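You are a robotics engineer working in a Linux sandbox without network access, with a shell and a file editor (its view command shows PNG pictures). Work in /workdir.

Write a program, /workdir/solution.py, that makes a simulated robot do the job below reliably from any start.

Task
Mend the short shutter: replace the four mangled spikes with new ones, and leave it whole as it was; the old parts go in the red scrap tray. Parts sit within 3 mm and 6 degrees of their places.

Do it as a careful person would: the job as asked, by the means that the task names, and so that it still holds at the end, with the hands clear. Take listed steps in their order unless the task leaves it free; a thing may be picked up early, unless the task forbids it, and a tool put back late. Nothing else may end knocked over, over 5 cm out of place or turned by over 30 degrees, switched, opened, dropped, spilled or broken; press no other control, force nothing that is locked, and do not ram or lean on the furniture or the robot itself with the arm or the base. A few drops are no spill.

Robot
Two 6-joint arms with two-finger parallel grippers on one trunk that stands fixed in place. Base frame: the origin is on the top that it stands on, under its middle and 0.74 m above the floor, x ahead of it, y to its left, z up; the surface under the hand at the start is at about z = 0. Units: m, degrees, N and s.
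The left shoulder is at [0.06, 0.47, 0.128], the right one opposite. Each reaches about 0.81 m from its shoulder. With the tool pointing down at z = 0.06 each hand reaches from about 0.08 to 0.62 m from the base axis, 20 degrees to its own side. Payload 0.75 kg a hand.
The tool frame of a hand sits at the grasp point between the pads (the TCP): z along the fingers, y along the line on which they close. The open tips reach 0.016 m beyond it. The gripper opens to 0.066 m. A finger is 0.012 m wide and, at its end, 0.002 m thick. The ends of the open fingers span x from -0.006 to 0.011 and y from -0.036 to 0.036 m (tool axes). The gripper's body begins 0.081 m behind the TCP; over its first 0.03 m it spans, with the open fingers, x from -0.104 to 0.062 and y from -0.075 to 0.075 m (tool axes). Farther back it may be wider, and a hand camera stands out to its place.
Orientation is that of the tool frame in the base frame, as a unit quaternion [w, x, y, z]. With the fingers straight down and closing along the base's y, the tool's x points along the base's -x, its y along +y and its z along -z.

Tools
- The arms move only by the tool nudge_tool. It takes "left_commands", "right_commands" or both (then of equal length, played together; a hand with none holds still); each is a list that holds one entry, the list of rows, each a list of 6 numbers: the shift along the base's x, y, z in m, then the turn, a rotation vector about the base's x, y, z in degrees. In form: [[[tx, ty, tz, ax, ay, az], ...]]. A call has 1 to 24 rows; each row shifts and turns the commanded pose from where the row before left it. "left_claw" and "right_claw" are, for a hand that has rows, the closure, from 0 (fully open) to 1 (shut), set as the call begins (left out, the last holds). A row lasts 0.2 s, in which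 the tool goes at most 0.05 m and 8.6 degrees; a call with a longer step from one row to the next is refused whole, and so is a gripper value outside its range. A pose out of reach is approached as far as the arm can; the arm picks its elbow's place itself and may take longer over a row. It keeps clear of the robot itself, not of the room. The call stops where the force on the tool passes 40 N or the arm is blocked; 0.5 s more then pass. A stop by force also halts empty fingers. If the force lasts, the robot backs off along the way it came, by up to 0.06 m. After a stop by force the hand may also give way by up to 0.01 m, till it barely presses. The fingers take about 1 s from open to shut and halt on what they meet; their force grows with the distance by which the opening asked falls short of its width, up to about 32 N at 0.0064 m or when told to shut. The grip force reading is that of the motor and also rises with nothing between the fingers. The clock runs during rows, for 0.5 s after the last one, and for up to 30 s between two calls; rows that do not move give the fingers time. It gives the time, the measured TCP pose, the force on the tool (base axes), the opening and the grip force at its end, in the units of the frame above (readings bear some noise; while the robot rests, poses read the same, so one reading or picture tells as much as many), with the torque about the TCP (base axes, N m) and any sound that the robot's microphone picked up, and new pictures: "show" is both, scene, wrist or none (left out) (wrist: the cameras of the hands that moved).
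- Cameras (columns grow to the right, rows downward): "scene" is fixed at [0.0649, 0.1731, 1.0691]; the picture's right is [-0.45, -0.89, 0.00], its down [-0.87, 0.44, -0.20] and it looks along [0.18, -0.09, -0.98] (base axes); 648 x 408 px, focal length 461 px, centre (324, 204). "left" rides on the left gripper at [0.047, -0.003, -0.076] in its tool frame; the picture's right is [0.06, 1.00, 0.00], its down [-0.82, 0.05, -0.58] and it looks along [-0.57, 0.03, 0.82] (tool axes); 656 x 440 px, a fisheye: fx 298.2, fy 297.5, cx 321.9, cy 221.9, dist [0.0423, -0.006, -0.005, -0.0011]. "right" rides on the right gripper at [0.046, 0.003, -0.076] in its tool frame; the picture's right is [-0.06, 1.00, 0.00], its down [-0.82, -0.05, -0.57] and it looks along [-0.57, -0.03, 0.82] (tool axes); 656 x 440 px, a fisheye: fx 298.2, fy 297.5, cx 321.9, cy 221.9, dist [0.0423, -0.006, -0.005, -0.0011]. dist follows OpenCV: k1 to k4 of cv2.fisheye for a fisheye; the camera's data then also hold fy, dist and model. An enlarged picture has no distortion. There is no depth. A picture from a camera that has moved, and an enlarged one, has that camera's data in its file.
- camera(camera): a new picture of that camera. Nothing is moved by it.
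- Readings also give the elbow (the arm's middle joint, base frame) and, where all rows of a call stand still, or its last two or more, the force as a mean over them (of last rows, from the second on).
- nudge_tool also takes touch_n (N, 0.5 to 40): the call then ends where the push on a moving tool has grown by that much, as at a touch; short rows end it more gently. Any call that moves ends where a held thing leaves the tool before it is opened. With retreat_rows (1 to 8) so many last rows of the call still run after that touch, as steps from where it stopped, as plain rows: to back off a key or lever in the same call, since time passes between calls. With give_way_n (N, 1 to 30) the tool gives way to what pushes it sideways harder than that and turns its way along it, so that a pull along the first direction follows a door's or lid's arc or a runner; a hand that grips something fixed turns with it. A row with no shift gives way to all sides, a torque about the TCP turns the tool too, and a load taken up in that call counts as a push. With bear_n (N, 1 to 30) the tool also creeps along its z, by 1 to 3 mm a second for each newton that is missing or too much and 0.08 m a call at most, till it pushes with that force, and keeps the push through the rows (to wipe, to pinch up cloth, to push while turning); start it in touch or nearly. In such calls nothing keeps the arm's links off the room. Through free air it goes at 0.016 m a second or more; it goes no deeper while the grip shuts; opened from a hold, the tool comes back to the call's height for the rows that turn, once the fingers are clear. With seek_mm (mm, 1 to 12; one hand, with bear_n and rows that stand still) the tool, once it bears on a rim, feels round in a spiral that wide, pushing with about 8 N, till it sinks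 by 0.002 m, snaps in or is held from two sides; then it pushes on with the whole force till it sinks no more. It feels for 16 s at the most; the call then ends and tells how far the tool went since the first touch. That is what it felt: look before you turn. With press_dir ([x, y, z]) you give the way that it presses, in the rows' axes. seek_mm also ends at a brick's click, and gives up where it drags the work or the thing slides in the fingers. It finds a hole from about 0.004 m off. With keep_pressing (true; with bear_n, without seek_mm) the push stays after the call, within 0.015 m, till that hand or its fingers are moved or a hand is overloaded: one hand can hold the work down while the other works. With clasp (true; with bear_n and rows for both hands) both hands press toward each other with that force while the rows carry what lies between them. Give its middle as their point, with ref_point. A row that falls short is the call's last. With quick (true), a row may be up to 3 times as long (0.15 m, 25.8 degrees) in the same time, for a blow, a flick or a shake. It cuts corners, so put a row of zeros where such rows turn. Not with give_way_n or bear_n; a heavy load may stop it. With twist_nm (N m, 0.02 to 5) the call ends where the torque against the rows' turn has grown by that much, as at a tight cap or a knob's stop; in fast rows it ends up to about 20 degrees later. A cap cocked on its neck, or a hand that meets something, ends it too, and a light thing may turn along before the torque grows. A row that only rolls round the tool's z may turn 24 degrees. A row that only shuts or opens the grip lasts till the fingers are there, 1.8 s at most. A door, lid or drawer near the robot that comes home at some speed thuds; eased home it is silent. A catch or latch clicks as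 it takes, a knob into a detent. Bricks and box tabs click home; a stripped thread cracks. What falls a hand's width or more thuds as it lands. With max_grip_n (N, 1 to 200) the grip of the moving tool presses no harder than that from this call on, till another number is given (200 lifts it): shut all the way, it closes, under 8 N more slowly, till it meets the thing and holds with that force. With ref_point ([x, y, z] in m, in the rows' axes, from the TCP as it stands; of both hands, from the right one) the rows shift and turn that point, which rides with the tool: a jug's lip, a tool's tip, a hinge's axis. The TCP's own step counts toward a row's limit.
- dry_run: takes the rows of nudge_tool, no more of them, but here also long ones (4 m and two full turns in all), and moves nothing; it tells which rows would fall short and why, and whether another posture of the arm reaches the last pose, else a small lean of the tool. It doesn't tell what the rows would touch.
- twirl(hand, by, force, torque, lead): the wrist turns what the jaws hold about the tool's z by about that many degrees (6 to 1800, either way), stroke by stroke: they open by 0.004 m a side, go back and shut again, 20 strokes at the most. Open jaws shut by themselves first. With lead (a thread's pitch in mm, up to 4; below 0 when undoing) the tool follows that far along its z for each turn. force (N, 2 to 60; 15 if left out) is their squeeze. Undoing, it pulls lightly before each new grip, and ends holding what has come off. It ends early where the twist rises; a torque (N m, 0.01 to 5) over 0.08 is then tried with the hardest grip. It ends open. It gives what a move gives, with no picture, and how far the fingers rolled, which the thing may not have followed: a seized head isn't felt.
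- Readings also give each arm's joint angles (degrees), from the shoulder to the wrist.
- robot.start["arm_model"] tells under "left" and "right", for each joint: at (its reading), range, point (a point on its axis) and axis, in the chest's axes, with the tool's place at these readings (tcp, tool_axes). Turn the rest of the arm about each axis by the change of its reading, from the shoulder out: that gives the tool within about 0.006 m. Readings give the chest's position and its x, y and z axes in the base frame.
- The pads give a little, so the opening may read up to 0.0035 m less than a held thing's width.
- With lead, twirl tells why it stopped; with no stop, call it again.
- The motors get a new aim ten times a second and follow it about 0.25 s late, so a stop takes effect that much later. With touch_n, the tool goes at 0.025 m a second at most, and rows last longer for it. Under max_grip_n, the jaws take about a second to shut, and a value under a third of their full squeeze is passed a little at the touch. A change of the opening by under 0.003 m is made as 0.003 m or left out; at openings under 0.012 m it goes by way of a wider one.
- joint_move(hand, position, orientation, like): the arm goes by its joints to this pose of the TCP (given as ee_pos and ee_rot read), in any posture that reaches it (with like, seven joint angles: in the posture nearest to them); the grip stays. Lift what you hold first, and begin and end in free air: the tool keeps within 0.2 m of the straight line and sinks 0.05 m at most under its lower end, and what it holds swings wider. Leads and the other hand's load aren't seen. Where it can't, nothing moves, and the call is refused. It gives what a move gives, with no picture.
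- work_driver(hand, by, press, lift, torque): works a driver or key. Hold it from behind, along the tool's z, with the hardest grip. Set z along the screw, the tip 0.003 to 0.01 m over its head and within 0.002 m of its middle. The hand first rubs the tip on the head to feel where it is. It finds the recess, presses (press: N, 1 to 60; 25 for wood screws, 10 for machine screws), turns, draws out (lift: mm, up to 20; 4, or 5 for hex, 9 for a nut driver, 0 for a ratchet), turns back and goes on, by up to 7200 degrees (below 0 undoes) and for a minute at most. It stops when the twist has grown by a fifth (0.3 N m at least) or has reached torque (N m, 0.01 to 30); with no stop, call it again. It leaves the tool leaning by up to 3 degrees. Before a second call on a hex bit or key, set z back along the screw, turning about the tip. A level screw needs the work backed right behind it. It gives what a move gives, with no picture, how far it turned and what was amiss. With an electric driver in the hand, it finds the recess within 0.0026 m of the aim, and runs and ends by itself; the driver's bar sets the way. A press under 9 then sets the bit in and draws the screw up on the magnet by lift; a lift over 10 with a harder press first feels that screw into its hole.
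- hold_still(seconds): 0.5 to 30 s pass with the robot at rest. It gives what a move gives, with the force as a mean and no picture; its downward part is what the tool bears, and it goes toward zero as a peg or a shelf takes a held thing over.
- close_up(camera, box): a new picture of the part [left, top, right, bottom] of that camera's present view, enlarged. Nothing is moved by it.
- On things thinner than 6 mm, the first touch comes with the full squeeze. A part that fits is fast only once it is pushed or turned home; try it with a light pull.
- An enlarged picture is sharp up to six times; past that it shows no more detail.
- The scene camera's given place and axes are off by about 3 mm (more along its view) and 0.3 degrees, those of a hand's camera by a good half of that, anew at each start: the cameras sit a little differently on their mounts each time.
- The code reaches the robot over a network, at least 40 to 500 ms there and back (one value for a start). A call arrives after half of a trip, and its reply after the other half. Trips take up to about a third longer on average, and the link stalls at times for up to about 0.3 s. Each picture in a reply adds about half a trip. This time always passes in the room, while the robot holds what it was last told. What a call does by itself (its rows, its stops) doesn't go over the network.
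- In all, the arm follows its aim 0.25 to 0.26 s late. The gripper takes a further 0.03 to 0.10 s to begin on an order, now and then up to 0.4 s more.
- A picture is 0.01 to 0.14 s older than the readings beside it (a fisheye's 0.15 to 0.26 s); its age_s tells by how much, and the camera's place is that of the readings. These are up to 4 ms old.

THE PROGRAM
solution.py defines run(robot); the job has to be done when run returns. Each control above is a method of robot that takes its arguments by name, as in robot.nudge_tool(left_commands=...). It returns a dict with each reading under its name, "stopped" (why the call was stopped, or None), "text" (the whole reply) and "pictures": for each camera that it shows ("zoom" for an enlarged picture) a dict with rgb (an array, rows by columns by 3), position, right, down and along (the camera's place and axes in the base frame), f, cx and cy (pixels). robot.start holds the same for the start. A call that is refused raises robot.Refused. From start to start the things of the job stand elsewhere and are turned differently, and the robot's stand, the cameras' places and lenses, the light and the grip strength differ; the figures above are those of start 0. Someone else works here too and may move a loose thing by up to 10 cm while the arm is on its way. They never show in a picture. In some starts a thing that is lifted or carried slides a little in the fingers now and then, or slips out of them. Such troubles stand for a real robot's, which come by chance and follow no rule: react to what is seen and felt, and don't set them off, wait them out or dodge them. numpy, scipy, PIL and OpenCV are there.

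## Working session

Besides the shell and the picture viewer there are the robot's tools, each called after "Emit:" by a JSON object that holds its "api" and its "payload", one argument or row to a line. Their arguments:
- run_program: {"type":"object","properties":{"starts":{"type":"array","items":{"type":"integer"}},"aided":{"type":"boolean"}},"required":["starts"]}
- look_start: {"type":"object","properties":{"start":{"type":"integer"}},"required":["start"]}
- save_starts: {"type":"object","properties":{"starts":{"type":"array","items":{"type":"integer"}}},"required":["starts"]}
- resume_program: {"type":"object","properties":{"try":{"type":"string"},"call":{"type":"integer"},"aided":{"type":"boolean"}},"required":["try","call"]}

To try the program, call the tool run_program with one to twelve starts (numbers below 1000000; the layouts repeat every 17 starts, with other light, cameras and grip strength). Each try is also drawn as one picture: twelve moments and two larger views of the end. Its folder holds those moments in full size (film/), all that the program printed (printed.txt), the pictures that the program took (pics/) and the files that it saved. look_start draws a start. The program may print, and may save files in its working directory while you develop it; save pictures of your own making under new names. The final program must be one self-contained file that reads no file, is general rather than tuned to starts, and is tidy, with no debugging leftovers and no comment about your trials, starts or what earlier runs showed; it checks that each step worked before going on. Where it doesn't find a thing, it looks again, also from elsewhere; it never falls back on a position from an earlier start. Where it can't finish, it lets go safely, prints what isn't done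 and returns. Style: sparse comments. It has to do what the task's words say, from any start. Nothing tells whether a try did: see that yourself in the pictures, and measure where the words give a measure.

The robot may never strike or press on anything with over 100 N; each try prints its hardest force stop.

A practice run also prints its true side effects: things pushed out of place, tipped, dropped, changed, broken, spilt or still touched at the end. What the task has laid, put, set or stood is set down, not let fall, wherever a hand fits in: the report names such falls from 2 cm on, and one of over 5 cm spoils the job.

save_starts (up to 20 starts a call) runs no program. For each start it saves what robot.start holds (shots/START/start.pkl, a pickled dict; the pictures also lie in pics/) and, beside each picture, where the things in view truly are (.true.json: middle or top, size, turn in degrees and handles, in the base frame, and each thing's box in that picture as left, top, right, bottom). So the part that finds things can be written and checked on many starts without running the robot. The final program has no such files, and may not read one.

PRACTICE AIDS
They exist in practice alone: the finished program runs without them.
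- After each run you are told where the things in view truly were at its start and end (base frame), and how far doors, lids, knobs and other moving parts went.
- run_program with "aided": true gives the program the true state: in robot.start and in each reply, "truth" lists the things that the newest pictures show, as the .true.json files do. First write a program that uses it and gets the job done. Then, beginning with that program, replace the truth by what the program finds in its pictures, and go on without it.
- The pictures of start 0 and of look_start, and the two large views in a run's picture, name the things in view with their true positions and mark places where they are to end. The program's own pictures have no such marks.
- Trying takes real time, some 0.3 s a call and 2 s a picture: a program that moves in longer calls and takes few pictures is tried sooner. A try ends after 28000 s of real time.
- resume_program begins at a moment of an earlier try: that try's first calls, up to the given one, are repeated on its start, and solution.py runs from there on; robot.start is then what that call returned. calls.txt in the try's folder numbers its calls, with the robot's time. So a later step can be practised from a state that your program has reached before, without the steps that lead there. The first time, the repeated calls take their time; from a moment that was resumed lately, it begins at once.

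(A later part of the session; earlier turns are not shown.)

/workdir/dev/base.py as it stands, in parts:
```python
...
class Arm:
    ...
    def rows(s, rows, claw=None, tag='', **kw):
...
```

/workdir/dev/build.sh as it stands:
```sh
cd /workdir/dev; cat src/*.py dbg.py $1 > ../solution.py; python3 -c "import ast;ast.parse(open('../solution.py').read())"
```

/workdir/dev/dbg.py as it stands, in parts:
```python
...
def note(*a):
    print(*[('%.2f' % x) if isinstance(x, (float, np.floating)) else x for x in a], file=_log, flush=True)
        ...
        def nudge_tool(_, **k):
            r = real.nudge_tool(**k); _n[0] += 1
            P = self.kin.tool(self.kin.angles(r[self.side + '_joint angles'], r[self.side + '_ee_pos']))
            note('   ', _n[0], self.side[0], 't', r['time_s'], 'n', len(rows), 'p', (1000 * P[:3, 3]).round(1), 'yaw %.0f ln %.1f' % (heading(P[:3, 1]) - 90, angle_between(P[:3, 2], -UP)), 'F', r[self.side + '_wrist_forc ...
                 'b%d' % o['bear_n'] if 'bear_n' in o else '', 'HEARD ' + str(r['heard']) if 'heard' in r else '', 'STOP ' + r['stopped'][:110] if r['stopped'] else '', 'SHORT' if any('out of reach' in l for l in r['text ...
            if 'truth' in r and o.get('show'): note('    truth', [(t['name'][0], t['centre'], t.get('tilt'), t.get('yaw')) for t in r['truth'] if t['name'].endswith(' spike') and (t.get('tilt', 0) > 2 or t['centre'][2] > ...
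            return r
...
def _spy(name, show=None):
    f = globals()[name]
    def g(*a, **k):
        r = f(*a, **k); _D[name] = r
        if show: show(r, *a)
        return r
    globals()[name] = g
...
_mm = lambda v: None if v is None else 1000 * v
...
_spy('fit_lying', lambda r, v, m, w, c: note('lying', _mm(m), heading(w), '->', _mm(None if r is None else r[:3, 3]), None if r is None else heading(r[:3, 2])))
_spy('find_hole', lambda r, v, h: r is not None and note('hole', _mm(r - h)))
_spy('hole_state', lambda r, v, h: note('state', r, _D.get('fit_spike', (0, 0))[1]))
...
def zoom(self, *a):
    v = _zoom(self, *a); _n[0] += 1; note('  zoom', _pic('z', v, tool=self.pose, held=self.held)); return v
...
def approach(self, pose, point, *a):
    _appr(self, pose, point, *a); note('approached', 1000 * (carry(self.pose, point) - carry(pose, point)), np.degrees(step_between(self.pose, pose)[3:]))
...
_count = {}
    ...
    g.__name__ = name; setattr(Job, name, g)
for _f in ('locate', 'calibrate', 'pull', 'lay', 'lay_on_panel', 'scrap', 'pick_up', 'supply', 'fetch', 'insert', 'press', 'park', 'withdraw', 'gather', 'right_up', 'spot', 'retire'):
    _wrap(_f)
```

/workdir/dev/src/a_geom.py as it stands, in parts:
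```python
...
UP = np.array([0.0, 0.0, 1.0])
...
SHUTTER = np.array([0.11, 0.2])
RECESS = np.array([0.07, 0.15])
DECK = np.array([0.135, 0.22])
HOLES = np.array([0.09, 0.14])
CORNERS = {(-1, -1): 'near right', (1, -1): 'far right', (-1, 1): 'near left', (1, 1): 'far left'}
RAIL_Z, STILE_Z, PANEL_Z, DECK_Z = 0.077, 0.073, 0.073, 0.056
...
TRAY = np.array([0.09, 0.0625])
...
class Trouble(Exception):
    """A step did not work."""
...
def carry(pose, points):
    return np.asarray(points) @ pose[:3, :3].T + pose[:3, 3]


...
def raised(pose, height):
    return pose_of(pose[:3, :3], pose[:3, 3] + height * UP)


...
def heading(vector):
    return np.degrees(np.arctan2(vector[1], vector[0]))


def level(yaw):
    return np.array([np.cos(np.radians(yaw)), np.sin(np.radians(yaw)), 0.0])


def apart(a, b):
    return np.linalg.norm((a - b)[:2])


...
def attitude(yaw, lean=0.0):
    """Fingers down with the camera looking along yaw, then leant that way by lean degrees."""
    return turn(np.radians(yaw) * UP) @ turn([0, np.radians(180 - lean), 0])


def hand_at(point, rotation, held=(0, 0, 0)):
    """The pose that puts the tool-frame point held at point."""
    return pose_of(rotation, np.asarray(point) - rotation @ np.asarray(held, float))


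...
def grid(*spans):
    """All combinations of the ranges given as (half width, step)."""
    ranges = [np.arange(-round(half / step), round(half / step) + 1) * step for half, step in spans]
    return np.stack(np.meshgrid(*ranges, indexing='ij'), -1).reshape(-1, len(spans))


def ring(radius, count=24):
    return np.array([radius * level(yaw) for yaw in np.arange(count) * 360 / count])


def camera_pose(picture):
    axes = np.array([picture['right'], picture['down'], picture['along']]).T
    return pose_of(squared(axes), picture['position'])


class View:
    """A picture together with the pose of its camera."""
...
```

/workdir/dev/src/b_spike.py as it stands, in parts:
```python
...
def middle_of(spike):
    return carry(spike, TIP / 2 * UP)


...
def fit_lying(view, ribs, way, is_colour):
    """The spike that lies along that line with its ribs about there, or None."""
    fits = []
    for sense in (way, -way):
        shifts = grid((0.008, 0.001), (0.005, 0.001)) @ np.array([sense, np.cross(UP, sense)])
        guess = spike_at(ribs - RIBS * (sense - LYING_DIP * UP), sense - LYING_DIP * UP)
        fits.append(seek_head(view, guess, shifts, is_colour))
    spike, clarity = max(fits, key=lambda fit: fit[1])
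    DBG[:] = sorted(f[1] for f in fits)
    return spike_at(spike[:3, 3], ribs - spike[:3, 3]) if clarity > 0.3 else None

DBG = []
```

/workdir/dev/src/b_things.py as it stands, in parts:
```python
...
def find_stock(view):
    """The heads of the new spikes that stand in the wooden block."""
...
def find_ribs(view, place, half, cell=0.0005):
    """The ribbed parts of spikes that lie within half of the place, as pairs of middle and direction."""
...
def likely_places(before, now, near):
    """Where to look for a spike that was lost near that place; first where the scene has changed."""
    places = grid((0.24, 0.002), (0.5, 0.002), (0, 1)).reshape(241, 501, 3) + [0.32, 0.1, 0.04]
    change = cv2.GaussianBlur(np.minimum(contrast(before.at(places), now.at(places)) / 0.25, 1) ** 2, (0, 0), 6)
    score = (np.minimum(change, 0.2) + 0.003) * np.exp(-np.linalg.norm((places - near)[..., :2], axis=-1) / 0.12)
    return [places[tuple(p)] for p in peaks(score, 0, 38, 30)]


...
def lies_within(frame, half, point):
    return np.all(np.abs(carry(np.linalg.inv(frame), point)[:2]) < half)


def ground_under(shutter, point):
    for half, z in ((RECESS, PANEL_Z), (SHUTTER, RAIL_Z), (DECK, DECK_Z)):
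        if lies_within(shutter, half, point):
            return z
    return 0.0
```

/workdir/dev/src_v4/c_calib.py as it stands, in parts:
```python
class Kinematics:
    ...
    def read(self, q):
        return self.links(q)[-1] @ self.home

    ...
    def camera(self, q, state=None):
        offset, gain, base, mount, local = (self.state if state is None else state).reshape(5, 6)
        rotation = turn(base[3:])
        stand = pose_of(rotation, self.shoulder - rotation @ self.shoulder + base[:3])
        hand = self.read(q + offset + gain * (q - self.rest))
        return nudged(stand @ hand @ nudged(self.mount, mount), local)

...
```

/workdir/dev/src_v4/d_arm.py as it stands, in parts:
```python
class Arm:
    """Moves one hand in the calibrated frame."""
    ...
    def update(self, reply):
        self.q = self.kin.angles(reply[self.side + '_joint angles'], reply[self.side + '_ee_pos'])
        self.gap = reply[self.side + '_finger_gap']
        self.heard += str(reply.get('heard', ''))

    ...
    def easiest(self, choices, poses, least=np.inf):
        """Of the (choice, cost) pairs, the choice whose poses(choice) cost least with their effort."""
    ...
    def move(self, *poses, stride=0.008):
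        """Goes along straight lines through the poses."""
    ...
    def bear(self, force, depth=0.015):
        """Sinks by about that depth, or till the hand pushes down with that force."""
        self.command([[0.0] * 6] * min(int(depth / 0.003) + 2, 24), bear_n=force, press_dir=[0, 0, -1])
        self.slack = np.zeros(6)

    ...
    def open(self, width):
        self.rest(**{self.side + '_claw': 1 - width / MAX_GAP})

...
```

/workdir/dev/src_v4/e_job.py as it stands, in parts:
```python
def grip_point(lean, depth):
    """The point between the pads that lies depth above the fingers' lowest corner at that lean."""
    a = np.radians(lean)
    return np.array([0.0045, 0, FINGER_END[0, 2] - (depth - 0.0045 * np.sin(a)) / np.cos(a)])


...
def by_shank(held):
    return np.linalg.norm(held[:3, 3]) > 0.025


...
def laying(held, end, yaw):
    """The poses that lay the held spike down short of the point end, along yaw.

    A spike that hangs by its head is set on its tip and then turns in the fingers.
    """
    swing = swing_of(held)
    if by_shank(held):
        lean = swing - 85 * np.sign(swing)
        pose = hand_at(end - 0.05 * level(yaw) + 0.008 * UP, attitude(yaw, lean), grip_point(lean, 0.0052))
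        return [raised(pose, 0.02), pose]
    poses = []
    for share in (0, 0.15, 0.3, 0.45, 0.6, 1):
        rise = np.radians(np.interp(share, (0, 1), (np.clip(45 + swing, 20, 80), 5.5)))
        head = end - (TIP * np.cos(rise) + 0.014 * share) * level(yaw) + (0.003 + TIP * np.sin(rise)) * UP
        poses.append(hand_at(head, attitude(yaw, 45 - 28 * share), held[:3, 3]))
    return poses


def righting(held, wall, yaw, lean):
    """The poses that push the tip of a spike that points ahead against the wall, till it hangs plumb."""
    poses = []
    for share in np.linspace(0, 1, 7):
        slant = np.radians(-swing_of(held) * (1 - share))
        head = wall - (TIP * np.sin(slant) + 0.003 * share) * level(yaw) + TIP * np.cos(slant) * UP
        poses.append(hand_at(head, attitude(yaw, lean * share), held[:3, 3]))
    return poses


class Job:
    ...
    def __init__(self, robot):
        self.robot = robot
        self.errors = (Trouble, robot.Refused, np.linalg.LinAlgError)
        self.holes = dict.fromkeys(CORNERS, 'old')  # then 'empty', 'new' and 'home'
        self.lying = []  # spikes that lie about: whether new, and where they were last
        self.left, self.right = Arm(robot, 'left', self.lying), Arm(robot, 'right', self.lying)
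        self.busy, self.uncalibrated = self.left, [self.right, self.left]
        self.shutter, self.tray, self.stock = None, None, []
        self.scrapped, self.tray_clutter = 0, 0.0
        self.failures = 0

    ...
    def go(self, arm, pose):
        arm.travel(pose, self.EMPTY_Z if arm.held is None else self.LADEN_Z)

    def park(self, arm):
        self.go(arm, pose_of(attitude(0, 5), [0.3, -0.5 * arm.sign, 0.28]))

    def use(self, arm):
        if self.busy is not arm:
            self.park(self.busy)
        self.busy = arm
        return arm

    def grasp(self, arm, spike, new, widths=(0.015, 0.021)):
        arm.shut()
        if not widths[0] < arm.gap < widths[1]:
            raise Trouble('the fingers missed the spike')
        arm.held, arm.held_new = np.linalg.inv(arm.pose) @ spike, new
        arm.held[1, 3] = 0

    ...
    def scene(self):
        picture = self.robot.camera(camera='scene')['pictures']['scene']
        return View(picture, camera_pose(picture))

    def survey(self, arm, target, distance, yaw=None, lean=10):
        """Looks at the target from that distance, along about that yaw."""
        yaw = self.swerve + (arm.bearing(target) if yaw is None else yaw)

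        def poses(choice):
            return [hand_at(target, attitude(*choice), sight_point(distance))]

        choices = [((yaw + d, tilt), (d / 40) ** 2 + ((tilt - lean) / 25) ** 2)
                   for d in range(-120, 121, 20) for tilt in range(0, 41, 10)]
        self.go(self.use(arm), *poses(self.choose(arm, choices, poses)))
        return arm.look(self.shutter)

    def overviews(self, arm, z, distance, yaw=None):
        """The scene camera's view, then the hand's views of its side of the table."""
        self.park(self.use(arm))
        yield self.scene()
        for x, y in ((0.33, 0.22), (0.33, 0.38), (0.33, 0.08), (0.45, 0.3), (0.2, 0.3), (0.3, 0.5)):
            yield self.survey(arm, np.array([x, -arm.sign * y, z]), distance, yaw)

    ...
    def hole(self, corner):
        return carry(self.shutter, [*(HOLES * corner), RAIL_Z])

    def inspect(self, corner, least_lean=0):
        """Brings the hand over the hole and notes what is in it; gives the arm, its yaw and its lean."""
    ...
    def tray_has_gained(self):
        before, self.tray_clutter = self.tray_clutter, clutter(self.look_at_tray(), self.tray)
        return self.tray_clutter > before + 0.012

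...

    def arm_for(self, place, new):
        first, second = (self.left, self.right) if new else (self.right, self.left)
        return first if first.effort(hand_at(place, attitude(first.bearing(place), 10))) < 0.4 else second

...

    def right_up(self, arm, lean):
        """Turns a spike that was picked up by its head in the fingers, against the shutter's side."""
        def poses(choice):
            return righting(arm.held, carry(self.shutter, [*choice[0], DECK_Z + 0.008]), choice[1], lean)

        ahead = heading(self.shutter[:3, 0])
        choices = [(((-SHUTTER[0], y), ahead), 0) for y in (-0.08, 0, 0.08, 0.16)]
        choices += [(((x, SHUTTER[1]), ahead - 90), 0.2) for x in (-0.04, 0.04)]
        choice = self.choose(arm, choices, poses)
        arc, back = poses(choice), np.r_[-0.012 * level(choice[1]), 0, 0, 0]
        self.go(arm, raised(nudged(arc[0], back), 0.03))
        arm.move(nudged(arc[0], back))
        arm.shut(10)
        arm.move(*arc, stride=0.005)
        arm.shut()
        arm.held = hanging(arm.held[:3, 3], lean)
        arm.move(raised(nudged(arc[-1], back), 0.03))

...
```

```bash
cd /workdir/dev; python3 - <<'EOF'
p='src/b_spike.py'; s=open(p).read()
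s=s.replace("    DBG[:] = sorted(f[1] for f in fits)\n","").replace("\nDBG = []\n\n","\n\n")
s=s.replace("grid((0.008, 0.001), (0.005, 0.001)) @ np.array([sense","grid((0.011, 0.0005), (0.005, 0.0005)) @ np.array([sense")
open(p,'w').write(s)
p='src/b_things.py'; s=open(p).read()
s=s.replace("grid((0.24, 0.002), (0.5, 0.002), (0, 1)).reshape(241, 501, 3) + [0.32, 0.1, 0.04]","grid((0.2, 0.002), (0.5, 0.002), (0, 1)).reshape(201, 501, 3) + [0.3, 0.1, 0.04]")
s=s.replace("axis=-1) / 0.12)\n    return [places","axis=-1) / 0.15)\n    return [places")
open(p,'w').write(s)
p='src/a_geom.py'; s=open(p).read()
s=s.replace("RECESS = np.array([0.07, 0.15])\n","RECESS = np.array([0.07, 0.15])\nPANEL = np.array([0.04, 0.12])\n")
open(p,'w').write(s)

p='src/e_job.py'; s=open(p).read()
s=s.replace("    return np.linalg.norm(held[:3, 3]) > 0.025\n","    return np.linalg.norm(held[:3, 3] - grip_point(0, 0.008)) > 0.015\n")
s=s.replace("pose = hand_at(end - 0.05 * level(yaw) + 0.008 * UP, attitude(yaw, lean), grip_point(lean, 0.0052))",
            "pose = hand_at(end - 0.052 * level(yaw) + 0.009 * UP, attitude(yaw, lean), middle_of(held))")
s=s.replace("        self.shutter, self.tray, self.stock = None, None, []\n","        self.first_scene, self.shutter, self.tray, self.stock = None, None, None, []\n")
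s=s.replace('''        picture = self.robot.camera(camera='scene')['pictures']['scene']
        return View(picture, camera_pose(picture))
''','''        self.park(self.busy)
        picture = self.robot.camera(camera='scene')['pictures']['scene']
        view = View(picture, camera_pose(picture))
        self.first_scene = self.first_scene or view
        return view
''')
s=s.replace('''        self.park(self.use(arm))
        yield self.scene()
''','''        self.use(arm)
        yield self.scene()
''')
a=s.index("    def arm_for"); b=s.index("    def right_up")
s=s[:a]+'''    def arms_for(self, new):
        return (self.left, self.right) if new else (self.right, self.left)

    def spot(self, arm, place, new, distance, yaw=None):
        """The spike that lies about that place, or None."""
        place, half = np.r_[place[:2], ground_under(self.shutter, place)], distance / 3
        view = arm.zoom(self.survey(arm, place, distance, yaw), place + ring(half))
        for z in (PANEL_Z, DECK_Z, 0.0):
            for ribs, way in find_ribs(view, np.r_[place[:2], z + 0.005], half):
                spike = fit_lying(view, ribs, way, is_new if new else is_old)
                if spike is None or abs(ground_under(self.shutter, middle_of(spike)) - z) > 0.006:
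                    continue
                if new or self.tray is None or not lies_within(self.tray, TRAY, middle_of(spike)):
                    return spike
        return None

    def hunt(self, places, new):
        for place in places:
            for arm in self.arms_for(new):
                if apart(place, arm.kin.shoulder) < 0.68:
                    with suppress(Trouble):
                        spike = self.spot(arm, place, new, 0.23)
                        if spike is not None:
                            return spike
                        break
        return None

    def has_landed(self, place, new):
        """Whether the spike that was lost at the place has fallen into a hole, the block or the tray."""
        for corner, state in self.holes.items():
            if state == 'empty' and apart(self.hole(corner), place) < 0.03:
                self.inspect(corner)
                if self.holes[corner] != 'empty':
                    return True
        if new:
            return any(apart(head, place) < 0.02 for head in find_stock(self.scene()))
        gained = self.tray_has_gained()
        self.scrapped += gained
        return gained

    def gather(self):
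        """Finds the last of the lying spikes and picks it up."""
        new, place = self.lying[-1]
        spike = self.hunt([place], new)
        if spike is None and not self.has_landed(place, new):
            spike = self.hunt(likely_places(self.first_scene, self.scene(), place), new)
        if spike is None:
            return self.lying.pop()
        self.lying[-1] = new, middle_of(spike)
        for arm in self.arms_for(new):
            grip = arm.easiest(self.grips(arm, spike, new), lambda grip: taking(spike, *grip))
            if grip is not None:
                return self.pick_up(arm, spike, new, grip)
        raise Trouble('a spike lies out of reach')

    def grips(self, arm, spike, new):
        """Grips as turn, lean and way along the spike, with their costs.

        A new spike is taken off the flat panel by its head. In a tight spot there is most room behind the head.
        """
        flat = lies_within(self.shutter, PANEL, spike[:3, 3])
        along = 0.036 if flat or self.failures % 3 == 2 else 0.02
        grips = [((d, lean, along), 2 + lean / 30 + new * d / 180) for d in (0, 180) for lean in (0, 10, 20, 30)]
        if flat and new and arm is self.left:
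            grips += [((0, lean, 0), (40 - lean) / 20) for lean in (30, 35, 40)]
        return grips

    def pick_up(self, arm, spike, new, grip):
        turned, lean, along = grip
        self.use(arm).open(0.036 if not along else 0.026 if along > 0.03 else 0.012)
        spike = self.spot(arm, middle_of(spike), new, 0.19, heading(spike[:3, 2]) + turned)
        if spike is None:
            raise Trouble('the lying spike is no longer in sight')
        pose, above = taking(spike, *grip)
        point = carry(np.linalg.inv(pose) @ spike, along * UP)
        self.go(arm, raised(pose, 0.04))
        arm.approach(pose, point, (0.024, 0.014, 0.008), 0.001)
        arm.bear(2, 0.024)
        self.grasp(arm, raised(spike, arm.pose[2, 3] - pose[2, 3]), new, (0.002, 0.012) if along else (0.015, 0.021))
        self.lying.pop()
        arm.move(above)

'''+s[b:]
s=s.replace('''def righting(''','''def taking(spike, turned, lean, along):
    """The poses that grip a lying spike that far from its head and lift it."""
    rotation = attitude(heading(spike[:3, 2]) + turned, lean)
    pose = hand_at(carry(spike, along * UP), rotation, grip_point(lean, 0.009 - 0.1 * along))
    return pose, raised(pose, 0.06)


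def righting(''')
open(p,'w').write(s)

p='dbg.py'; s=open(p).read()
s=s.replace("_spy('find_hole'","_spy('likely_places', lambda r, *a: note('likely', *[_mm(p[:2]).round() for p in r[:10]]))\n_spy('find_hole'")
s=s.replace("'spot', 'retire')","'spot', 'retire', 'has_landed')")
open(p,'w').write(s)
EOF
tail -20 src/b_spike.py; cat src/c_calib.py | sed -n 1,111p
```

```text
    swings, skews = np.radians(grid((24, 0.6), (13, 0.5))).T
    swings = swings + np.radians(swing_of(held))
    axes = unit(np.c_[np.sin(swings), np.tan(skews), np.cos(swings)]) @ tool[:3, :3].T
    spike, clarity = seek_axis(view, spike[:3, 3], axes)
    spike, share = fit_spike(view, spike, ['shank', 'tip'], ways * [[0.001], [0.0003], [0.0005]])
    found = np.linalg.inv(tool) @ spike
    return found if clarity > 0.87 and share > 0.58 else None


def fit_lying(view, ribs, way, is_colour):
    """The spike that lies along that line with its ribs about there, or None."""
    fits = []
    for sense in (way, -way):
        shifts = grid((0.011, 0.0005), (0.005, 0.0005)) @ np.array([sense, np.cross(UP, sense)])
        guess = spike_at(ribs - RIBS * (sense - LYING_DIP * UP), sense - LYING_DIP * UP)
        fits.append(seek_head(view, guess, shifts, is_colour))
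    spike, clarity = max(fits, key=lambda fit: fit[1])
    return spike_at(spike[:3, 3], ribs - spike[:3, 3]) if clarity > 0.3 else None


class Kinematics:
    """An arm as its motors read it, and a Kalman filter for where its camera truly is."""

    JOINTS = [0, 1, 3, 4, 5, 6]
    # Joint offsets and gains, the place of the shoulder and of the camera, and a local remainder.
    LOCAL = np.array([0.0006] * 3 + [0.0015] * 3)
    SPREAD = np.r_[[0.02] * 3, [0.05] * 3, [0.006] * 6, [0.004] * 3, 0.003, 0.003, 0.008,
                   [0.0015] * 3, [0.003] * 3, LOCAL]

    def __init__(self, start, side):
        model = start['arm_model'][side]
        chest = pose_of(squared(np.array(start['chest axes']).T), start['chest position'])
        self.rest = np.radians(model['at'])[self.JOINTS]
        self.limits = np.radians(model['range'])[self.JOINTS]
        self.points = carry(chest, np.array(model['point'])[self.JOINTS])
        self.axes = unit(np.array(model['axis'])[self.JOINTS]) @ chest[:3, :3].T
        self.home = chest @ pose_of(squared(np.array(model['tool_axes']).T), model['tcp'])
        self.shoulder = self.points[1]
        self.mount = np.linalg.inv(self.home) @ camera_pose(start['pictures'][side])
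        self.state = np.zeros(len(self.SPREAD))
        self.covariance = np.diag(self.SPREAD ** 2)
        self.last_seen = self.rest

    def links(self, q):
        pose, poses = np.eye(4), []
        for point, axis, angle in zip(self.points, self.axes, q - self.rest):
            rotation = turn(axis * angle)
            pose = pose @ pose_of(rotation, point - rotation @ point)
            poses.append(pose)
        return poses

    def read(self, q):
        return self.links(q)[-1] @ self.home

    def slopes(self, q):
        links = self.links(q)
        tcp = (links[-1] @ self.home)[:3, 3]
        axes = np.array([link[:3, :3] @ axis for link, axis in zip(links, self.axes)])
        points = np.array([carry(link, point) for link, point in zip(links, self.points)])
        return np.r_[np.cross(axes, tcp - points).T, axes.T]

    def camera(self, q, state=None):
        offset, gain, base, mount, local = (self.state if state is None else state).reshape(5, 6)
        rotation = turn(base[3:])
        stand = pose_of(rotation, self.shoulder - rotation @ self.shoulder + base[:3])
        hand = self.read(q + offset + gain * (q - self.rest))
        return nudged(stand @ hand @ nudged(self.mount, mount), local)

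    def tool(self, q):
        return self.camera(q) @ np.linalg.inv(self.mount)

    def solve(self, target, q):
        """Joint angles near q for the target pose, or None."""
        weight = np.array([1, 1, 1, 0.2, 0.2, 0.2])
        for _ in range(30):
            error = step_between(self.tool(q), target) * weight
            if np.linalg.norm(error) < 2e-5:
                return q
            slopes = self.slopes(q) * weight[:, None]
            step = np.linalg.solve(slopes.T @ slopes + 1e-5 * np.eye(6), slopes.T @ error)
            q = np.clip(q + step * min(1, 0.4 / np.abs(step).max()), *self.limits.T)
        return None

    def toward(self, position, q):
        """Joint angles near q that bring the tool to the position, tilting it where the arm is stretched."""
        rotation, start = self.tool(q)[:3, :3], q
        weight = np.array([1, 1, 1, 0.05, 0.05, 0.05])
        for _ in range(8):
            error = step_between(self.tool(q), pose_of(rotation, position)) * weight
            slopes = self.slopes(q) * weight[:, None]
            q = q + np.linalg.solve(slopes.T @ slopes + 3e-4 * np.eye(6), slopes.T @ error + 1e-4 * (start - q))
        return q

    def angles(self, joints, position):
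        """The joint readings, refined by the finer reading of the tool's position."""
        q = np.radians(joints)[self.JOINTS]
        slopes = self.slopes(q)[:3]
        error = position - self.read(q)[:3, 3]
        return q + slopes.T @ np.linalg.solve(slopes @ slopes.T + 0.02 * np.eye(3), error)

    def observe(self, view, q, shutter):
        """Corrects the pose of view, and the calibration, by the shutter's edges."""
        keep = np.exp(-np.linalg.norm(q - self.last_seen) / 0.5)
        fade = np.r_[np.ones(24), np.full(6, keep)]
        self.last_seen = q
        self.state = self.state * fade
        self.covariance = self.covariance * np.outer(fade, fade)
        self.covariance[24:, 24:] += np.diag(self.LOCAL ** 2) * (1 - keep ** 2)

        view.pose = expected = self.camera(q)
        slopes = np.array([step_between(expected, self.camera(q, self.state + 1e-6 * e))
                           for e in np.eye(len(self.state))]).T / 1e-6
        spread = slopes @ self.covariance @ slopes.T + np.diag(self.LOCAL ** 2) / 16
        doubt = np.sqrt(np.trace(spread[3:, 3:]))
        first = np.r_[0, 0, 0, rough_turn(view, shutter) if doubt > 0.02 else np.zeros(3)]
        x, remaining, agree, share = fit_edges(
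            view, lambda x: (nudged(nudged(expected, first), x), shutter), spread,
            (12, 6, 3, 2) if doubt > 0.006 else (6, 3, 2))
        seen = nudged(nudged(expected, first), x)
        surprise = step_between(expected, seen)
        if agree < 60 or share < 0.7 or surprise @ np.linalg.solve(spread, surprise) > 80:
            return False
        gain = self.covariance @ slopes.T @ np.linalg.inv(spread)
        before = self.state
        for _ in range(3):
            self.state = before + gain @ (step_between(self.camera(q), seen) + slopes @ (self.state - before))
        self.covariance = self.covariance - gain @ (spread - remaining) @ gain.T
        view.pose = self.camera(q)
        return True
```

```bash
cd /workdir/dev; python3 - <<'EOF'
p='src/e_job.py'; s=open(p).read()
s=s.replace('''        place, half = np.r_[place[:2], ground_under(self.shutter, place)], distance / 3
''','''        place, half = np.r_[place[:2], ground_under(self.shutter, place)], distance / 3
        arm.open(0.034)
''')
s=s.replace('''        self.use(arm).open(0.036 if not along else 0.026 if along > 0.03 else 0.012)
        spike = self.spot(arm, middle_of(spike), new, 0.19, heading(spike[:3, 2]) + turned)
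        if spike is None:
            raise Trouble('the lying spike is no longer in sight')
''','''        spike = self.spot(arm, middle_of(spike), new, 0.19, heading(spike[:3, 2]) + turned - self.swerve)
        if spike is None:
            raise Trouble('the lying spike is no longer in sight')
        if along:
            arm.open(0.026 if along > 0.03 else 0.012)
''')
open(p,'w').write(s)
EOF
cat > inject.py <<'EOF'


_cmd2 = Arm.command
_plan = {}
def command2(self, rows, **o):
    if not _plan:
        rng = np.random.default_rng(int(np.asarray(self.robot.start['pictures']['scene']['rgb'], np.int64).sum()))
        _plan.update(rng=rng, done=set())
    rng = _plan['rng']
    key = ('fetch', _count.get('fetch', 0)) if self.held_new else ('pull', _count.get('pull', 0))
    if self.held is not None and len(rows) >= 10 and 'bear_n' not in o and key not in _plan['done'] and self.pose[2, 3] > 0.13 and rng.random() < (0.45 if self.held_new else 0.15):
        _plan['done'].add(key)
        _cmd2(self, rows[:max(1, int(rng.random() * len(rows)))], **o)
        note('INJECT drop', 'new' if self.held_new else 'old')
        for claw in (0.5, 1.0):
            r = self.robot.nudge_tool(**{self.side + '_commands': [[[0.0] * 6]], self.side + '_claw': claw}); note('   heard', r.get('heard'))
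        return _cmd2(self, [[0.0] * 6])
    return _cmd2(self, rows, **o)
Arm.command = command2
EOF
sh build.sh inject.py
cat > brief.sh <<'EOF'
for d in "$@"; do echo "#### $d"; grep -E '^== (pull|fetch|insert|press|gather|spot|pick_up|right_up|lay_on|scrap|has_l)|TROUBLE|STOP|INJECT|^lying|^likely|^held|Traceback' /workdir/runs/$d/log.txt | cut -c1-${W:-130}; done
EOF
```

```text
(no output)
```

Emit:
{"api": "run_program", "payload": {
  "starts": [60,61,62],
  "aided": true
}}

```text
start 60: the program crashed; ended at 336 s after 181 calls; force stops 0; side effects: worn spike was dropped, not set down; picture: runs/024_start60/film.png
truly, at the start (base frame, m): short shutter middle [0.348, 0.1, 0.067], turned -90.0 degrees; blue spike middle [0.353, 0.447, 0.045], turned -107.0 degrees; blue spike middle [0.401, 0.433, 0.045], turned -107.0 degrees; blue spike middle [0.451, 0.418, 0.045], turned -107.0 degrees; blue spike middle [0.503, 0.402, 0.045], turned -107.0 degrees; mangled spike middle [0.258, 0.24, 0.046], turned -90.0 degrees; mangled spike middle [0.438, 0.24, 0.046], turned -90.0 degrees; mangled spike middle [0.258, -0.04, 0.046], turned -90.0 degrees; mangled spike middle [0.438, -0.04, 0.046], turned -90.0 degrees; spike tray top [0.281, -0.229, 0.004], turned -84.0 degrees; tank cover middle [0.433, -0.425, 0.02], turned -90.0 degrees; thumb nut middle [0.288, -0.452, 0.008], turned -90.0 degrees; thumb nut middle [0.288, -0.51, 0.008], turned -90.0 degrees; thumb nut middle [0.288, -0.394, 0.008], turned -90.0 degrees; paint tank middle [0.328, -0.645, 0.071], turned -90.0 degrees; thumb nut middle [0.288, -0.336, 0.008], turned -90.0 degrees
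truly, at the end (base frame, m): short shutter middle [0.348, 0.1, 0.067], turned -90.0 degrees; blue spike middle [0.353, 0.448, 0.045], turned -107.0 degrees; blue spike middle [0.401, 0.433, 0.045], turned -107.0 degrees; blue spike middle [0.438, -0.04, 0.046], turned -164.0 degrees; blue spike middle [0.258, -0.04, 0.046], turned 179.0 degrees; mangled spike middle [0.279, -0.191, 0.025], turned 147.0 degrees; mangled spike middle [0.438, 0.24, 0.046], turned -90.0 degrees; mangled spike middle [0.282, -0.249, 0.011], turned -102.0 degrees; mangled spike middle [0.281, -0.234, 0.011], turned -109.0 degrees; spike tray top [0.283, -0.229, 0.004], turned -84.0 degrees; thumb nut middle [0.288, -0.51, 0.008], turned -90.0 degrees; paint tank middle [0.328, -0.645, 0.071], turned -90.0 degrees; thumb nut middle [0.288, -0.452, 0.008], turned -90.0 degrees; thumb nut middle [0.288, -0.394, 0.008], turned -90.0 degrees; flat brown box inner wall middle [0.303, 0.546, 0.002], turned to -0.0 degrees (shut 90.0, open 0.0); flat brown box wall top middle [0.303, 0.575, 0.002], turned to -0.0 degrees (shut 90.0, open 0.0)
truly, parts that move: flat brown box inner wall turns from 90 (shut) to 0 (open) degrees: -0 at the start, -0 to -0 on the way, -0 at the end; flat brown box wall top turns from 90 (shut) to 0 (open) degrees: -0 at the start, -0 to -0 on the way, -0 at the end; flat brown box front wall turns from 90 (shut) to 0 (open) degrees: -0 at the start, -0 to -0 on the way, -0 at the end; flat brown box left front ear turns from 90 (shut) to 0 (open) degrees: -0 at the start, -0 to -0 on the way, -0 at the end; flat brown box right front ear turns from 90 (shut) to 0 (open) degrees: -0 at the start, -0 to -0 on the way, -0 at the end
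Not done: the near left hole is empty.
Not done: the far left hole still holds its old spike.
Not done: only 2 of the old spikes were seen into the tray.
Traceback (most recent call last):
  File "solution.py", line 1543, in run
    job.mend()
    ~~~~~~~~^^
  File "solution.py", line 1507, in mend
    step[0](*step[1:])
    ~~~~~~~^^^^^^^^^^^
  File "solution.py", line 1475, in deliver
    return self.scrap(arm)
           ~~~~~~~~~~^^^^^
  File "solution.py", line 1616, in g
    return f(self, *a, **k)
  File "solution.py", line 1229, in scrap
    self.lay(arm, lambda yaw: free_lane(view, tray, yaw),
    ~~~~~~~~^^^^^^^^^^^^^^^^^^^^^^^^^^^^^^^^^^^^^^^^^^^^^
  File "solution.py", line 1616, in g
    return f(self, *a, **k)
  File "solution.py", line 1206, in lay
    yaw = self.choose(arm, choices, lambda yaw: laying(arm.held, end(yaw), yaw))
  File "solution.py", line 1051, in choose
    choice = arm.easiest(choices, poses)
  File "solution.py", line 817, in easiest
    total = cost + self.effort(*poses(choice))
                                ~~~~~^^^^^^^^
  File "solution.py", line 1206, in <lambda>
    yaw = self.choose(arm, choices, lambda yaw: laying(arm.held, end(yaw), yaw))
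                                                ~~~~~~^^^^^^^^^^^^^^^^^^^^^^^^^
  File "solution.py", line 991, in laying
    swing = swing_of(held)
  File "solution.py", line 399, in swing_of
    return np.degrees(np.arctan2(held[0, 2], held[2, 2]))
                                 ~~~~^^^^^^
TypeError: 'NoneType' object is not subscriptable

start 61: the program crashed; ended at 349 s after 202 calls; force stops 1, the hardest at 51 N; side effects: worn spike was dropped, not set down; worn spike was dropped, not set down; picture: runs/024_start61/film.png
truly, at the start (base frame, m): short shutter middle [0.348, 0.1, 0.067], turned -90.0 degrees; blue spike middle [0.401, 0.404, 0.045], turned -96.0 degrees; blue spike middle [0.451, 0.398, 0.045], turned -96.0 degrees; blue spike middle [0.502, 0.393, 0.045], turned -96.0 degrees; blue spike middle [0.556, 0.387, 0.045], turned -96.0 degrees; mangled spike middle [0.258, 0.24, 0.046], turned -90.0 degrees; mangled spike middle [0.438, 0.24, 0.046], turned -90.0 degrees; mangled spike middle [0.258, -0.04, 0.046], turned -90.0 degrees; mangled spike middle [0.438, -0.04, 0.046], turned -90.0 degrees; spike tray top [0.36, -0.208, 0.004], turned -97.0 degrees; red scrap tray middle [0.36, -0.208, 0.014], turned -97.0 degrees; thumb nut middle [0.288, -0.336, 0.008], turned -90.0 degrees; leaflet middle [0.647, 0.091, 0.133], turned -89.0 degrees; drilled block middle [0.478, 0.395, 0.02], turned -96.0 degrees; flat brown box inner wall middle [0.303, 0.546, 0.002], turned to -0.0 degrees (shut 90.0, open 0.0); thumb nut middle [0.288, -0.394, 0.008], turned -90.0 degrees
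truly, at the end (base frame, m): short shutter middle [0.347, 0.1, 0.067], turned -90.0 degrees; blue spike middle [0.403, 0.403, 0.045], turned -96.0 degrees; blue spike middle [0.452, 0.398, 0.045], turned -96.0 degrees; blue spike middle [0.438, -0.04, 0.046], turned -159.0 degrees; blue spike middle [0.258, -0.04, 0.046], turned -153.0 degrees; mangled spike middle [0.364, -0.253, 0.011], turned -101.0 degrees; mangled spike middle [0.438, 0.24, 0.046], turned -90.0 degrees; mangled spike middle [0.277, -0.24, 0.045], turned -46.0 degrees; mangled spike middle [0.351, -0.23, 0.011], turned -109.0 degrees; spike tray top [0.358, -0.21, 0.004], turned -97.0 degrees; paint tank middle [0.328, -0.645, 0.071], turned -90.0 degrees; thumb nut middle [0.288, -0.51, 0.008], turned -90.0 degrees; thumb nut middle [0.288, -0.452, 0.008], turned -90.0 degrees; thumb nut middle [0.288, -0.394, 0.008], turned -90.0 degrees; flat brown box inner wall middle [0.303, 0.546, 0.002], turned to -0.0 degrees (shut 90.0, open 0.0); flat brown box wall top middle [0.303, 0.575, 0.002], turned to -0.0 degrees (shut 90.0, open 0.0)
truly, parts that move: flat brown box inner wall turns from 90 (shut) to 0 (open) degrees: -0 at the start, -0 to -0 on the way, -0 at the end; flat brown box wall top turns from 90 (shut) to 0 (open) degrees: -0 at the start, -0 to -0 on the way, -0 at the end; flat brown box front wall turns from 90 (shut) to 0 (open) degrees: -0 at the start, -0 to -0 on the way, -0 at the end; flat brown box left front ear turns from 90 (shut) to 0 (open) degrees: -0 at the start, -0 to -0 on the way, -0 at the end; flat brown box right front ear turns from 90 (shut) to 0 (open) degrees: -0 at the start, -0 to -0 on the way, -0 at the end
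Not done: the near left hole is empty.
Not done: the far left hole still holds its old spike.
Not done: only 2 of the old spikes were seen into the tray.
Traceback (most recent call last):
  File "solution.py", line 1543, in run
    job.mend()
    ~~~~~~~~^^
  File "solution.py", line 1507, in mend
    step[0](*step[1:])
    ~~~~~~~^^^^^^^^^^^
  File "solution.py", line 1475, in deliver
    return self.scrap(arm)
           ~~~~~~~~~~^^^^^
  File "solution.py", line 1616, in g
    return f(self, *a, **k)
  File "solution.py", line 1229, in scrap
    self.lay(arm, lambda yaw: free_lane(view, tray, yaw),
    ~~~~~~~~^^^^^^^^^^^^^^^^^^^^^^^^^^^^^^^^^^^^^^^^^^^^^
  File "solution.py", line 1616, in g
    return f(self, *a, **k)
  File "solution.py", line 1206, in lay
    yaw = self.choose(arm, choices, lambda yaw: laying(arm.held, end(yaw), yaw))
  File "solution.py", line 1051, in choose
    choice = arm.easiest(choices, poses)
  File "solution.py", line 817, in easiest
    total = cost + self.effort(*poses(choice))
                                ~~~~~^^^^^^^^
  File "solution.py", line 1206, in <lambda>
    yaw = self.choose(arm, choices, lambda yaw: laying(arm.held, end(yaw), yaw))
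                                                ~~~~~~^^^^^^^^^^^^^^^^^^^^^^^^^
  File "solution.py", line 991, in laying
    swing = swing_of(held)
  File "solution.py", line 399, in swing_of
    return np.degrees(np.arctan2(held[0, 2], held[2, 2]))
                                 ~~~~^^^^^^
TypeError: 'NoneType' object is not subscriptable

start 62: the program ran to its end; ended at 251 s after 145 calls; force stops 1, the hardest at 56 N; side effects: none; picture: runs/024_start62/film.png
truly, at the start (base frame, m): short shutter middle [0.348, 0.0, 0.067], turned -90.0 degrees; blue spike middle [0.256, 0.347, 0.045], turned -92.0 degrees; blue spike middle [0.306, 0.345, 0.045], turned -92.0 degrees; blue spike middle [0.358, 0.343, 0.045], turned -92.0 degrees; blue spike middle [0.412, 0.34, 0.045], turned -92.0 degrees; mangled spike middle [0.258, 0.14, 0.046], turned -90.0 degrees; mangled spike middle [0.438, 0.14, 0.046], turned -90.0 degrees; mangled spike middle [0.258, -0.14, 0.046], turned -90.0 degrees; mangled spike middle [0.438, -0.14, 0.046], turned -90.0 degrees; spike tray top [0.366, -0.333, 0.004], turned -93.0 degrees; drilled block middle [0.333, 0.344, 0.02], turned -92.0 degrees; leaflet middle [0.628, 0.012, 0.133], turned -88.0 degrees; flat brown box inner wall middle [0.303, 0.446, 0.002], turned to -0.0 degrees (shut 90.0, open 0.0); flat brown box wall top middle [0.303, 0.475, 0.002], turned to -0.0 degrees (shut 90.0, open 0.0); red scrap tray middle [0.366, -0.333, 0.014], turned -93.0 degrees; flat brown box front wall middle [0.303, 0.505, 0.002], turned to -0.0 degrees (shut 90.0, open 0.0)
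truly, at the end (base frame, m): short shutter middle [0.348, 0.0, 0.067], turned -90.0 degrees; blue spike middle [0.257, 0.347, 0.045], turned -92.0 degrees; blue spike middle [0.307, 0.345, 0.045], turned -92.0 degrees; blue spike middle [0.359, 0.343, 0.045], turned -92.0 degrees; blue spike middle [0.375, 0.245, 0.034], turned -14.0 degrees; mangled spike middle [0.258, 0.14, 0.046], turned -90.0 degrees; mangled spike middle [0.438, 0.14, 0.046], turned -90.0 degrees; mangled spike middle [0.363, -0.306, 0.011], turned -115.0 degrees; mangled spike middle [0.438, -0.14, 0.046], turned -90.0 degrees; spike tray top [0.366, -0.332, 0.004], turned -93.0 degrees; thumb nut middle [0.288, -0.494, 0.008], turned -90.0 degrees; thumb nut middle [0.288, -0.552, 0.008], turned -90.0 degrees; flat brown box front wall middle [0.303, 0.505, 0.002], turned to -0.0 degrees (shut 90.0, open 0.0); thumb nut middle [0.288, -0.436, 0.008], turned -90.0 degrees; flat brown box wall top middle [0.303, 0.475, 0.002], turned to -0.0 degrees (shut 90.0, open 0.0); flat brown box inner wall middle [0.303, 0.446, 0.002], turned to -0.0 degrees (shut 90.0, open 0.0)
truly, parts that move: flat brown box inner wall turns from 90 (shut) to 0 (open) degrees: -0 at the start, -0 to -0 on the way, -0 at the end; flat brown box wall top turns from 90 (shut) to 0 (open) degrees: -0 at the start, -0 to -0 on the way, -0 at the end; flat brown box front wall turns from 90 (shut) to 0 (open) degrees: -0 at the start, -0 to -0 on the way, -0 at the end; flat brown box left front ear turns from 90 (shut) to 0 (open) degrees: -0 at the start, -0 to -0 on the way, -0 at the end; flat brown box right front ear turns from 90 (shut) to 0 (open) degrees: -0 at the start, -0 to -0 on the way, -0 at the end
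Giving up: the lying spike is no longer in sight
Not done: the near right hole is empty.
Not done: the far right hole still holds its old spike.
Not done: the near left hole still holds its old spike.
Not done: the far left hole still holds its old spike.
Not done: only 1 of the old spikes were seen into the tray.
```

```bash
cd /workdir/dev; sh brief.sh 024_start60 024_start61 024_start62
```

```text
#### 024_start60
== pull 1 (-1, -1)
== scrap 1 right
== fetch 1 left 25
== insert 1 left (-1, -1)
held [3.22 0.28 5.  ] [26.76 27.93 -0.22] 0.95 0.73
== pull 2 (1, -1)
== scrap 2 right
== fetch 2 left 37
== insert 2 left (1, -1)
held [4.64 0.28 6.32] [34.89 37.39 -0.79] 0.90 0.65
== press 1 (-1, -1)
== press 2 (1, -1)
== pull 3 (-1, 1)
== lay_on_panel 1 left
== gather 1
== spot 1 right [0.35 0.05 0.07] False 0.23
lying [354.44  42.38  78.  ] 86.00 -> [356.19  88.87  82.5 ] -92.15
== pick_up 1 right False (180, 20, 0.036)
== spot 2 right [0.35 0.05 0.08] False 0.19 87.85
lying [353.71  42.58  78.  ] 86.00 -> [355.42  88.58  82.5 ] -92.13
== scrap 3 right
INJECT drop old
TROUBLE lay TypeError 'NoneType' object is not subscriptable
#### 024_start61
== pull 1 (-1, -1)
== scrap 1 right
INJECT drop old
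TROUBLE lay Trouble the spike slipped out of the fingers
== gather 1
== spot 1 right [ 0.36 -0.22  0.2 ] False 0.23
== has_landed 1 [ 0.36 -0.22  0.2 ] False
likely [ 290. -230.] [ 214. -224.] [276. -50.] [ 366. -238.] [ 324. -144.] [ 444. -204.] [ 324. -344.] [ 234. -328.] [ 384. -394.]
== spot 2 right [ 0.29 -0.23  0.04] False 0.23
lying [ 247. -253.   78.] 2.00 -> None None
lying [ 239. -247.   61.] 2.00 -> None None
lying [ 227.5 -227.     5. ] 2.00 -> [ 280.   -226.17    9.5 ] -179.09
== pick_up 1 right False (180, 0, 0.02)
== spot 3 right [ 0.24 -0.23  0.01] False 0.19 -24.09
lying [ 210.15 -226.79   78.  ] -10.00 -> None None
lying [ 215.65 -227.29   61.  ] -10.00 -> None None
lying [ 228.15 -229.29    5.  ] -10.00 -> [ 291.09 -240.9     9.5 ] 169.55
    53 r t 101.50 n 6 p [ 282.7 -235.6   50.1] yaw -10 ln 2.4 F [-3.3, -3.4, -4.5] g 16.5   STOP stopped in row 3 (right hand): th
TROUBLE pick_up Stop stopped in row 3 (right hand): the force on the tool passed its limit at 51 N (the readings are from after th
== gather 2
== spot 4 right [ 0.24 -0.23  0.01] False 0.23
lying [ 272.15 -237.79   78.  ] 14.00 -> None None
lying [ 285.65 -234.29   61.  ] 14.00 -> None None
lying [ 303.15 -231.79    5.  ] 18.00 -> None None
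== has_landed 2 [ 0.24 -0.23  0.01] False
== fetch 1 left 25
== insert 1 left (-1, -1)
held [2.75 0.39 5.  ] [27.02 27.99 -0.06] 0.97 0.77
== pull 2 (1, -1)
== scrap 2 right
== fetch 2 left 37
== insert 2 left (1, -1)
held [1.56 0.52 4.04] [35.9  36.81 -1.47] 0.99 0.72
== press 1 (-1, -1)
== press 2 (1, -1)
== pull 3 (-1, 1)
== lay_on_panel 1 left
== gather 3
== spot 5 right [0.36 0.05 0.07] False 0.23
lying [357.24  42.95  78.  ] 82.00 -> [359.68  92.59  82.5 ] -92.81
== pick_up 2 right False (180, 20, 0.036)
== spot 6 right [0.36 0.05 0.08] False 0.19 87.19
lying [356.75  46.3   78.  ] 86.00 -> [358.53  93.29  82.5 ] -92.17
== scrap 3 right
INJECT drop old
TROUBLE lay TypeError 'NoneType' object is not subscriptable
#### 024_start62
== pull 1 (-1, -1)
== scrap 1 right
INJECT drop old
TROUBLE lay Trouble the spike slipped out of the fingers
== gather 1
== spot 1 right [ 0.35 -0.37  0.21] False 0.23
lying [ 323.2  -404.45   78.  ] 70.00 -> None None
lying [ 397.2  -439.95   78.  ] 18.00 -> [ 346.2  -451.26   82.5 ] 12.51
lying [ 327.2  -402.45   61.  ] 70.00 -> [ 316.6  -443.28   65.5 ] 75.44
lying [ 409.7  -442.95   61.  ] 10.00 -> [ 352.59 -453.02   65.5 ] 10.00
lying [ 339.7  -398.45    5.  ] 70.00 -> [ 320.6  -443.64    9.5 ] 67.08
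== pick_up 1 right False (0, 0, 0.02)
== spot 2 right [ 0.34 -0.41  0.01] False 0.19 42.08
lying [ 326.42 -417.91   78.  ] 70.00 -> [ 305.98 -459.42   82.5 ] 63.80
lying [ 328.92 -410.91   61.  ] 70.00 -> [ 306.86 -459.81   65.5 ] 65.72
lying [ 341.42 -374.91    5.  ] 70.00 -> [ 318.84 -431.08    9.5 ] 68.11
== scrap 2 right
== fetch 1 left 37
== insert 1 left (-1, -1)
INJECT drop new
TROUBLE insert Trouble the spike slipped out of the fingers
== gather 2
== spot 3 left [0.37 0.23 0.2 ] True 0.23
lying [347.68 247.76  78.  ] -58.00 -> None None
lying [355.18 246.76  61.  ] -58.00 -> None None
lying [372.18 256.26   5.  ] -58.00 -> [399.84 211.05   9.5 ] 121.46
== pick_up 2 left True (180, 0, 0.02)
== spot 4 left [0.38 0.24 0.01] True 0.19 276.46
lying [357.8  273.12  78.  ] -78.00 -> None None
lying [360.8  266.62  61.  ] -78.00 -> [369.14 224.95  65.5 ] 101.33
lying [368.3  248.12   5.  ] -78.00 -> [384.92 186.74   9.5 ] 105.15
    82 l t 148.10 n 9 p [382.2 202.8  90.4] yaw -75 ln 2.5 F [-4.8, 3.8, 0.2] g 12.0   STOP stopped in row 9 (left hand): the forc
TROUBLE pick_up Stop stopped in row 9 (left hand): the force on the tool passed its limit at 56 N (the readings are from after the
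== gather 3
== spot 5 left [0.38 0.24 0.01] True 0.23
lying [358.3  271.12  78.  ] -78.00 -> [375.45 214.45  82.5 ] 106.84
lying [361.3  264.12  61.  ] -78.00 -> [368.56 222.73  65.5 ] 99.95
lying [368.3  248.12   5.  ] -78.00 -> [384.19 190.16   9.5 ] 105.34
== pick_up 3 left True (0, 0, 0.036)
== spot 6 left [0.37 0.23 0.01] True 0.19 130.34
TROUBLE pick_up Trouble the lying spike is no longer in sight
== gather 4
== spot 7 left [0.37 0.23 0.01] True 0.23
lying [351.77 258.65  78.  ] -66.00 -> [375.88 202.06  82.5 ] 113.07
lying [355.77 258.65  61.  ] -70.00 -> [374.89 201.75  65.5 ] 108.57
lying [371.27 251.15   5.  ] -70.00 -> [392.39 201.9    9.5 ] 113.21
== pick_up 4 left True (0, 0, 0.02)
== spot 8 left [0.38 0.24 0.01] True 0.19 113.21
TROUBLE pick_up Trouble the lying spike is no longer in sight
== gather 5
== spot 9 left [0.38 0.24 0.01] True 0.23
lying [350.38 250.07  78.  ] -62.00 -> [373.43 196.07  82.5 ] 113.11
lying [356.88 248.07  61.  ] -62.00 -> [383.16 190.13  65.5 ] 114.40
lying [371.88 254.07   5.  ] -66.00 -> [391.96 207.74   9.5 ] 113.43
== pick_up 5 left True (0, 0, 0.02)
== spot 10 left [0.38 0.24 0.01] True 0.19 88.43
TROUBLE pick_up Trouble the lying spike is no longer in sight
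== gather 6
== spot 11 left [0.38 0.24 0.01] True 0.23
lying [358.32 270.84  78.  ] -78.00 -> [370.87 214.21  82.5 ] 102.49
lying [361.32 263.84  61.  ] -78.00 -> [369.07 222.55  65.5 ] 100.64
lying [368.32 247.84   5.  ] -78.00 -> [382.05 190.44   9.5 ] 103.46
== pick_up 6 left True (0, 0, 0.036)
== spot 12 left [0.37 0.23 0.01] True 0.19 128.46
TROUBLE pick_up Trouble the lying spike is no longer in sight
== gather 7
== spot 13 left [0.37 0.23 0.01] True 0.23
lying [350.39 262.74  78.  ] -70.00 -> [374.75 210.42  82.5 ] 114.97
lying [355.89 258.24  61.  ] -66.00 -> [385.83 202.06  65.5 ] 118.05
lying [370.89 251.74   5.  ] -70.00 -> [392.64 202.19   9.5 ] 113.71
== pick_up 7 left True (0, 0, 0.02)
== spot 14 left [0.38 0.24 0.01] True 0.19 113.71
TROUBLE pick_up Trouble the lying spike is no longer in sight
```

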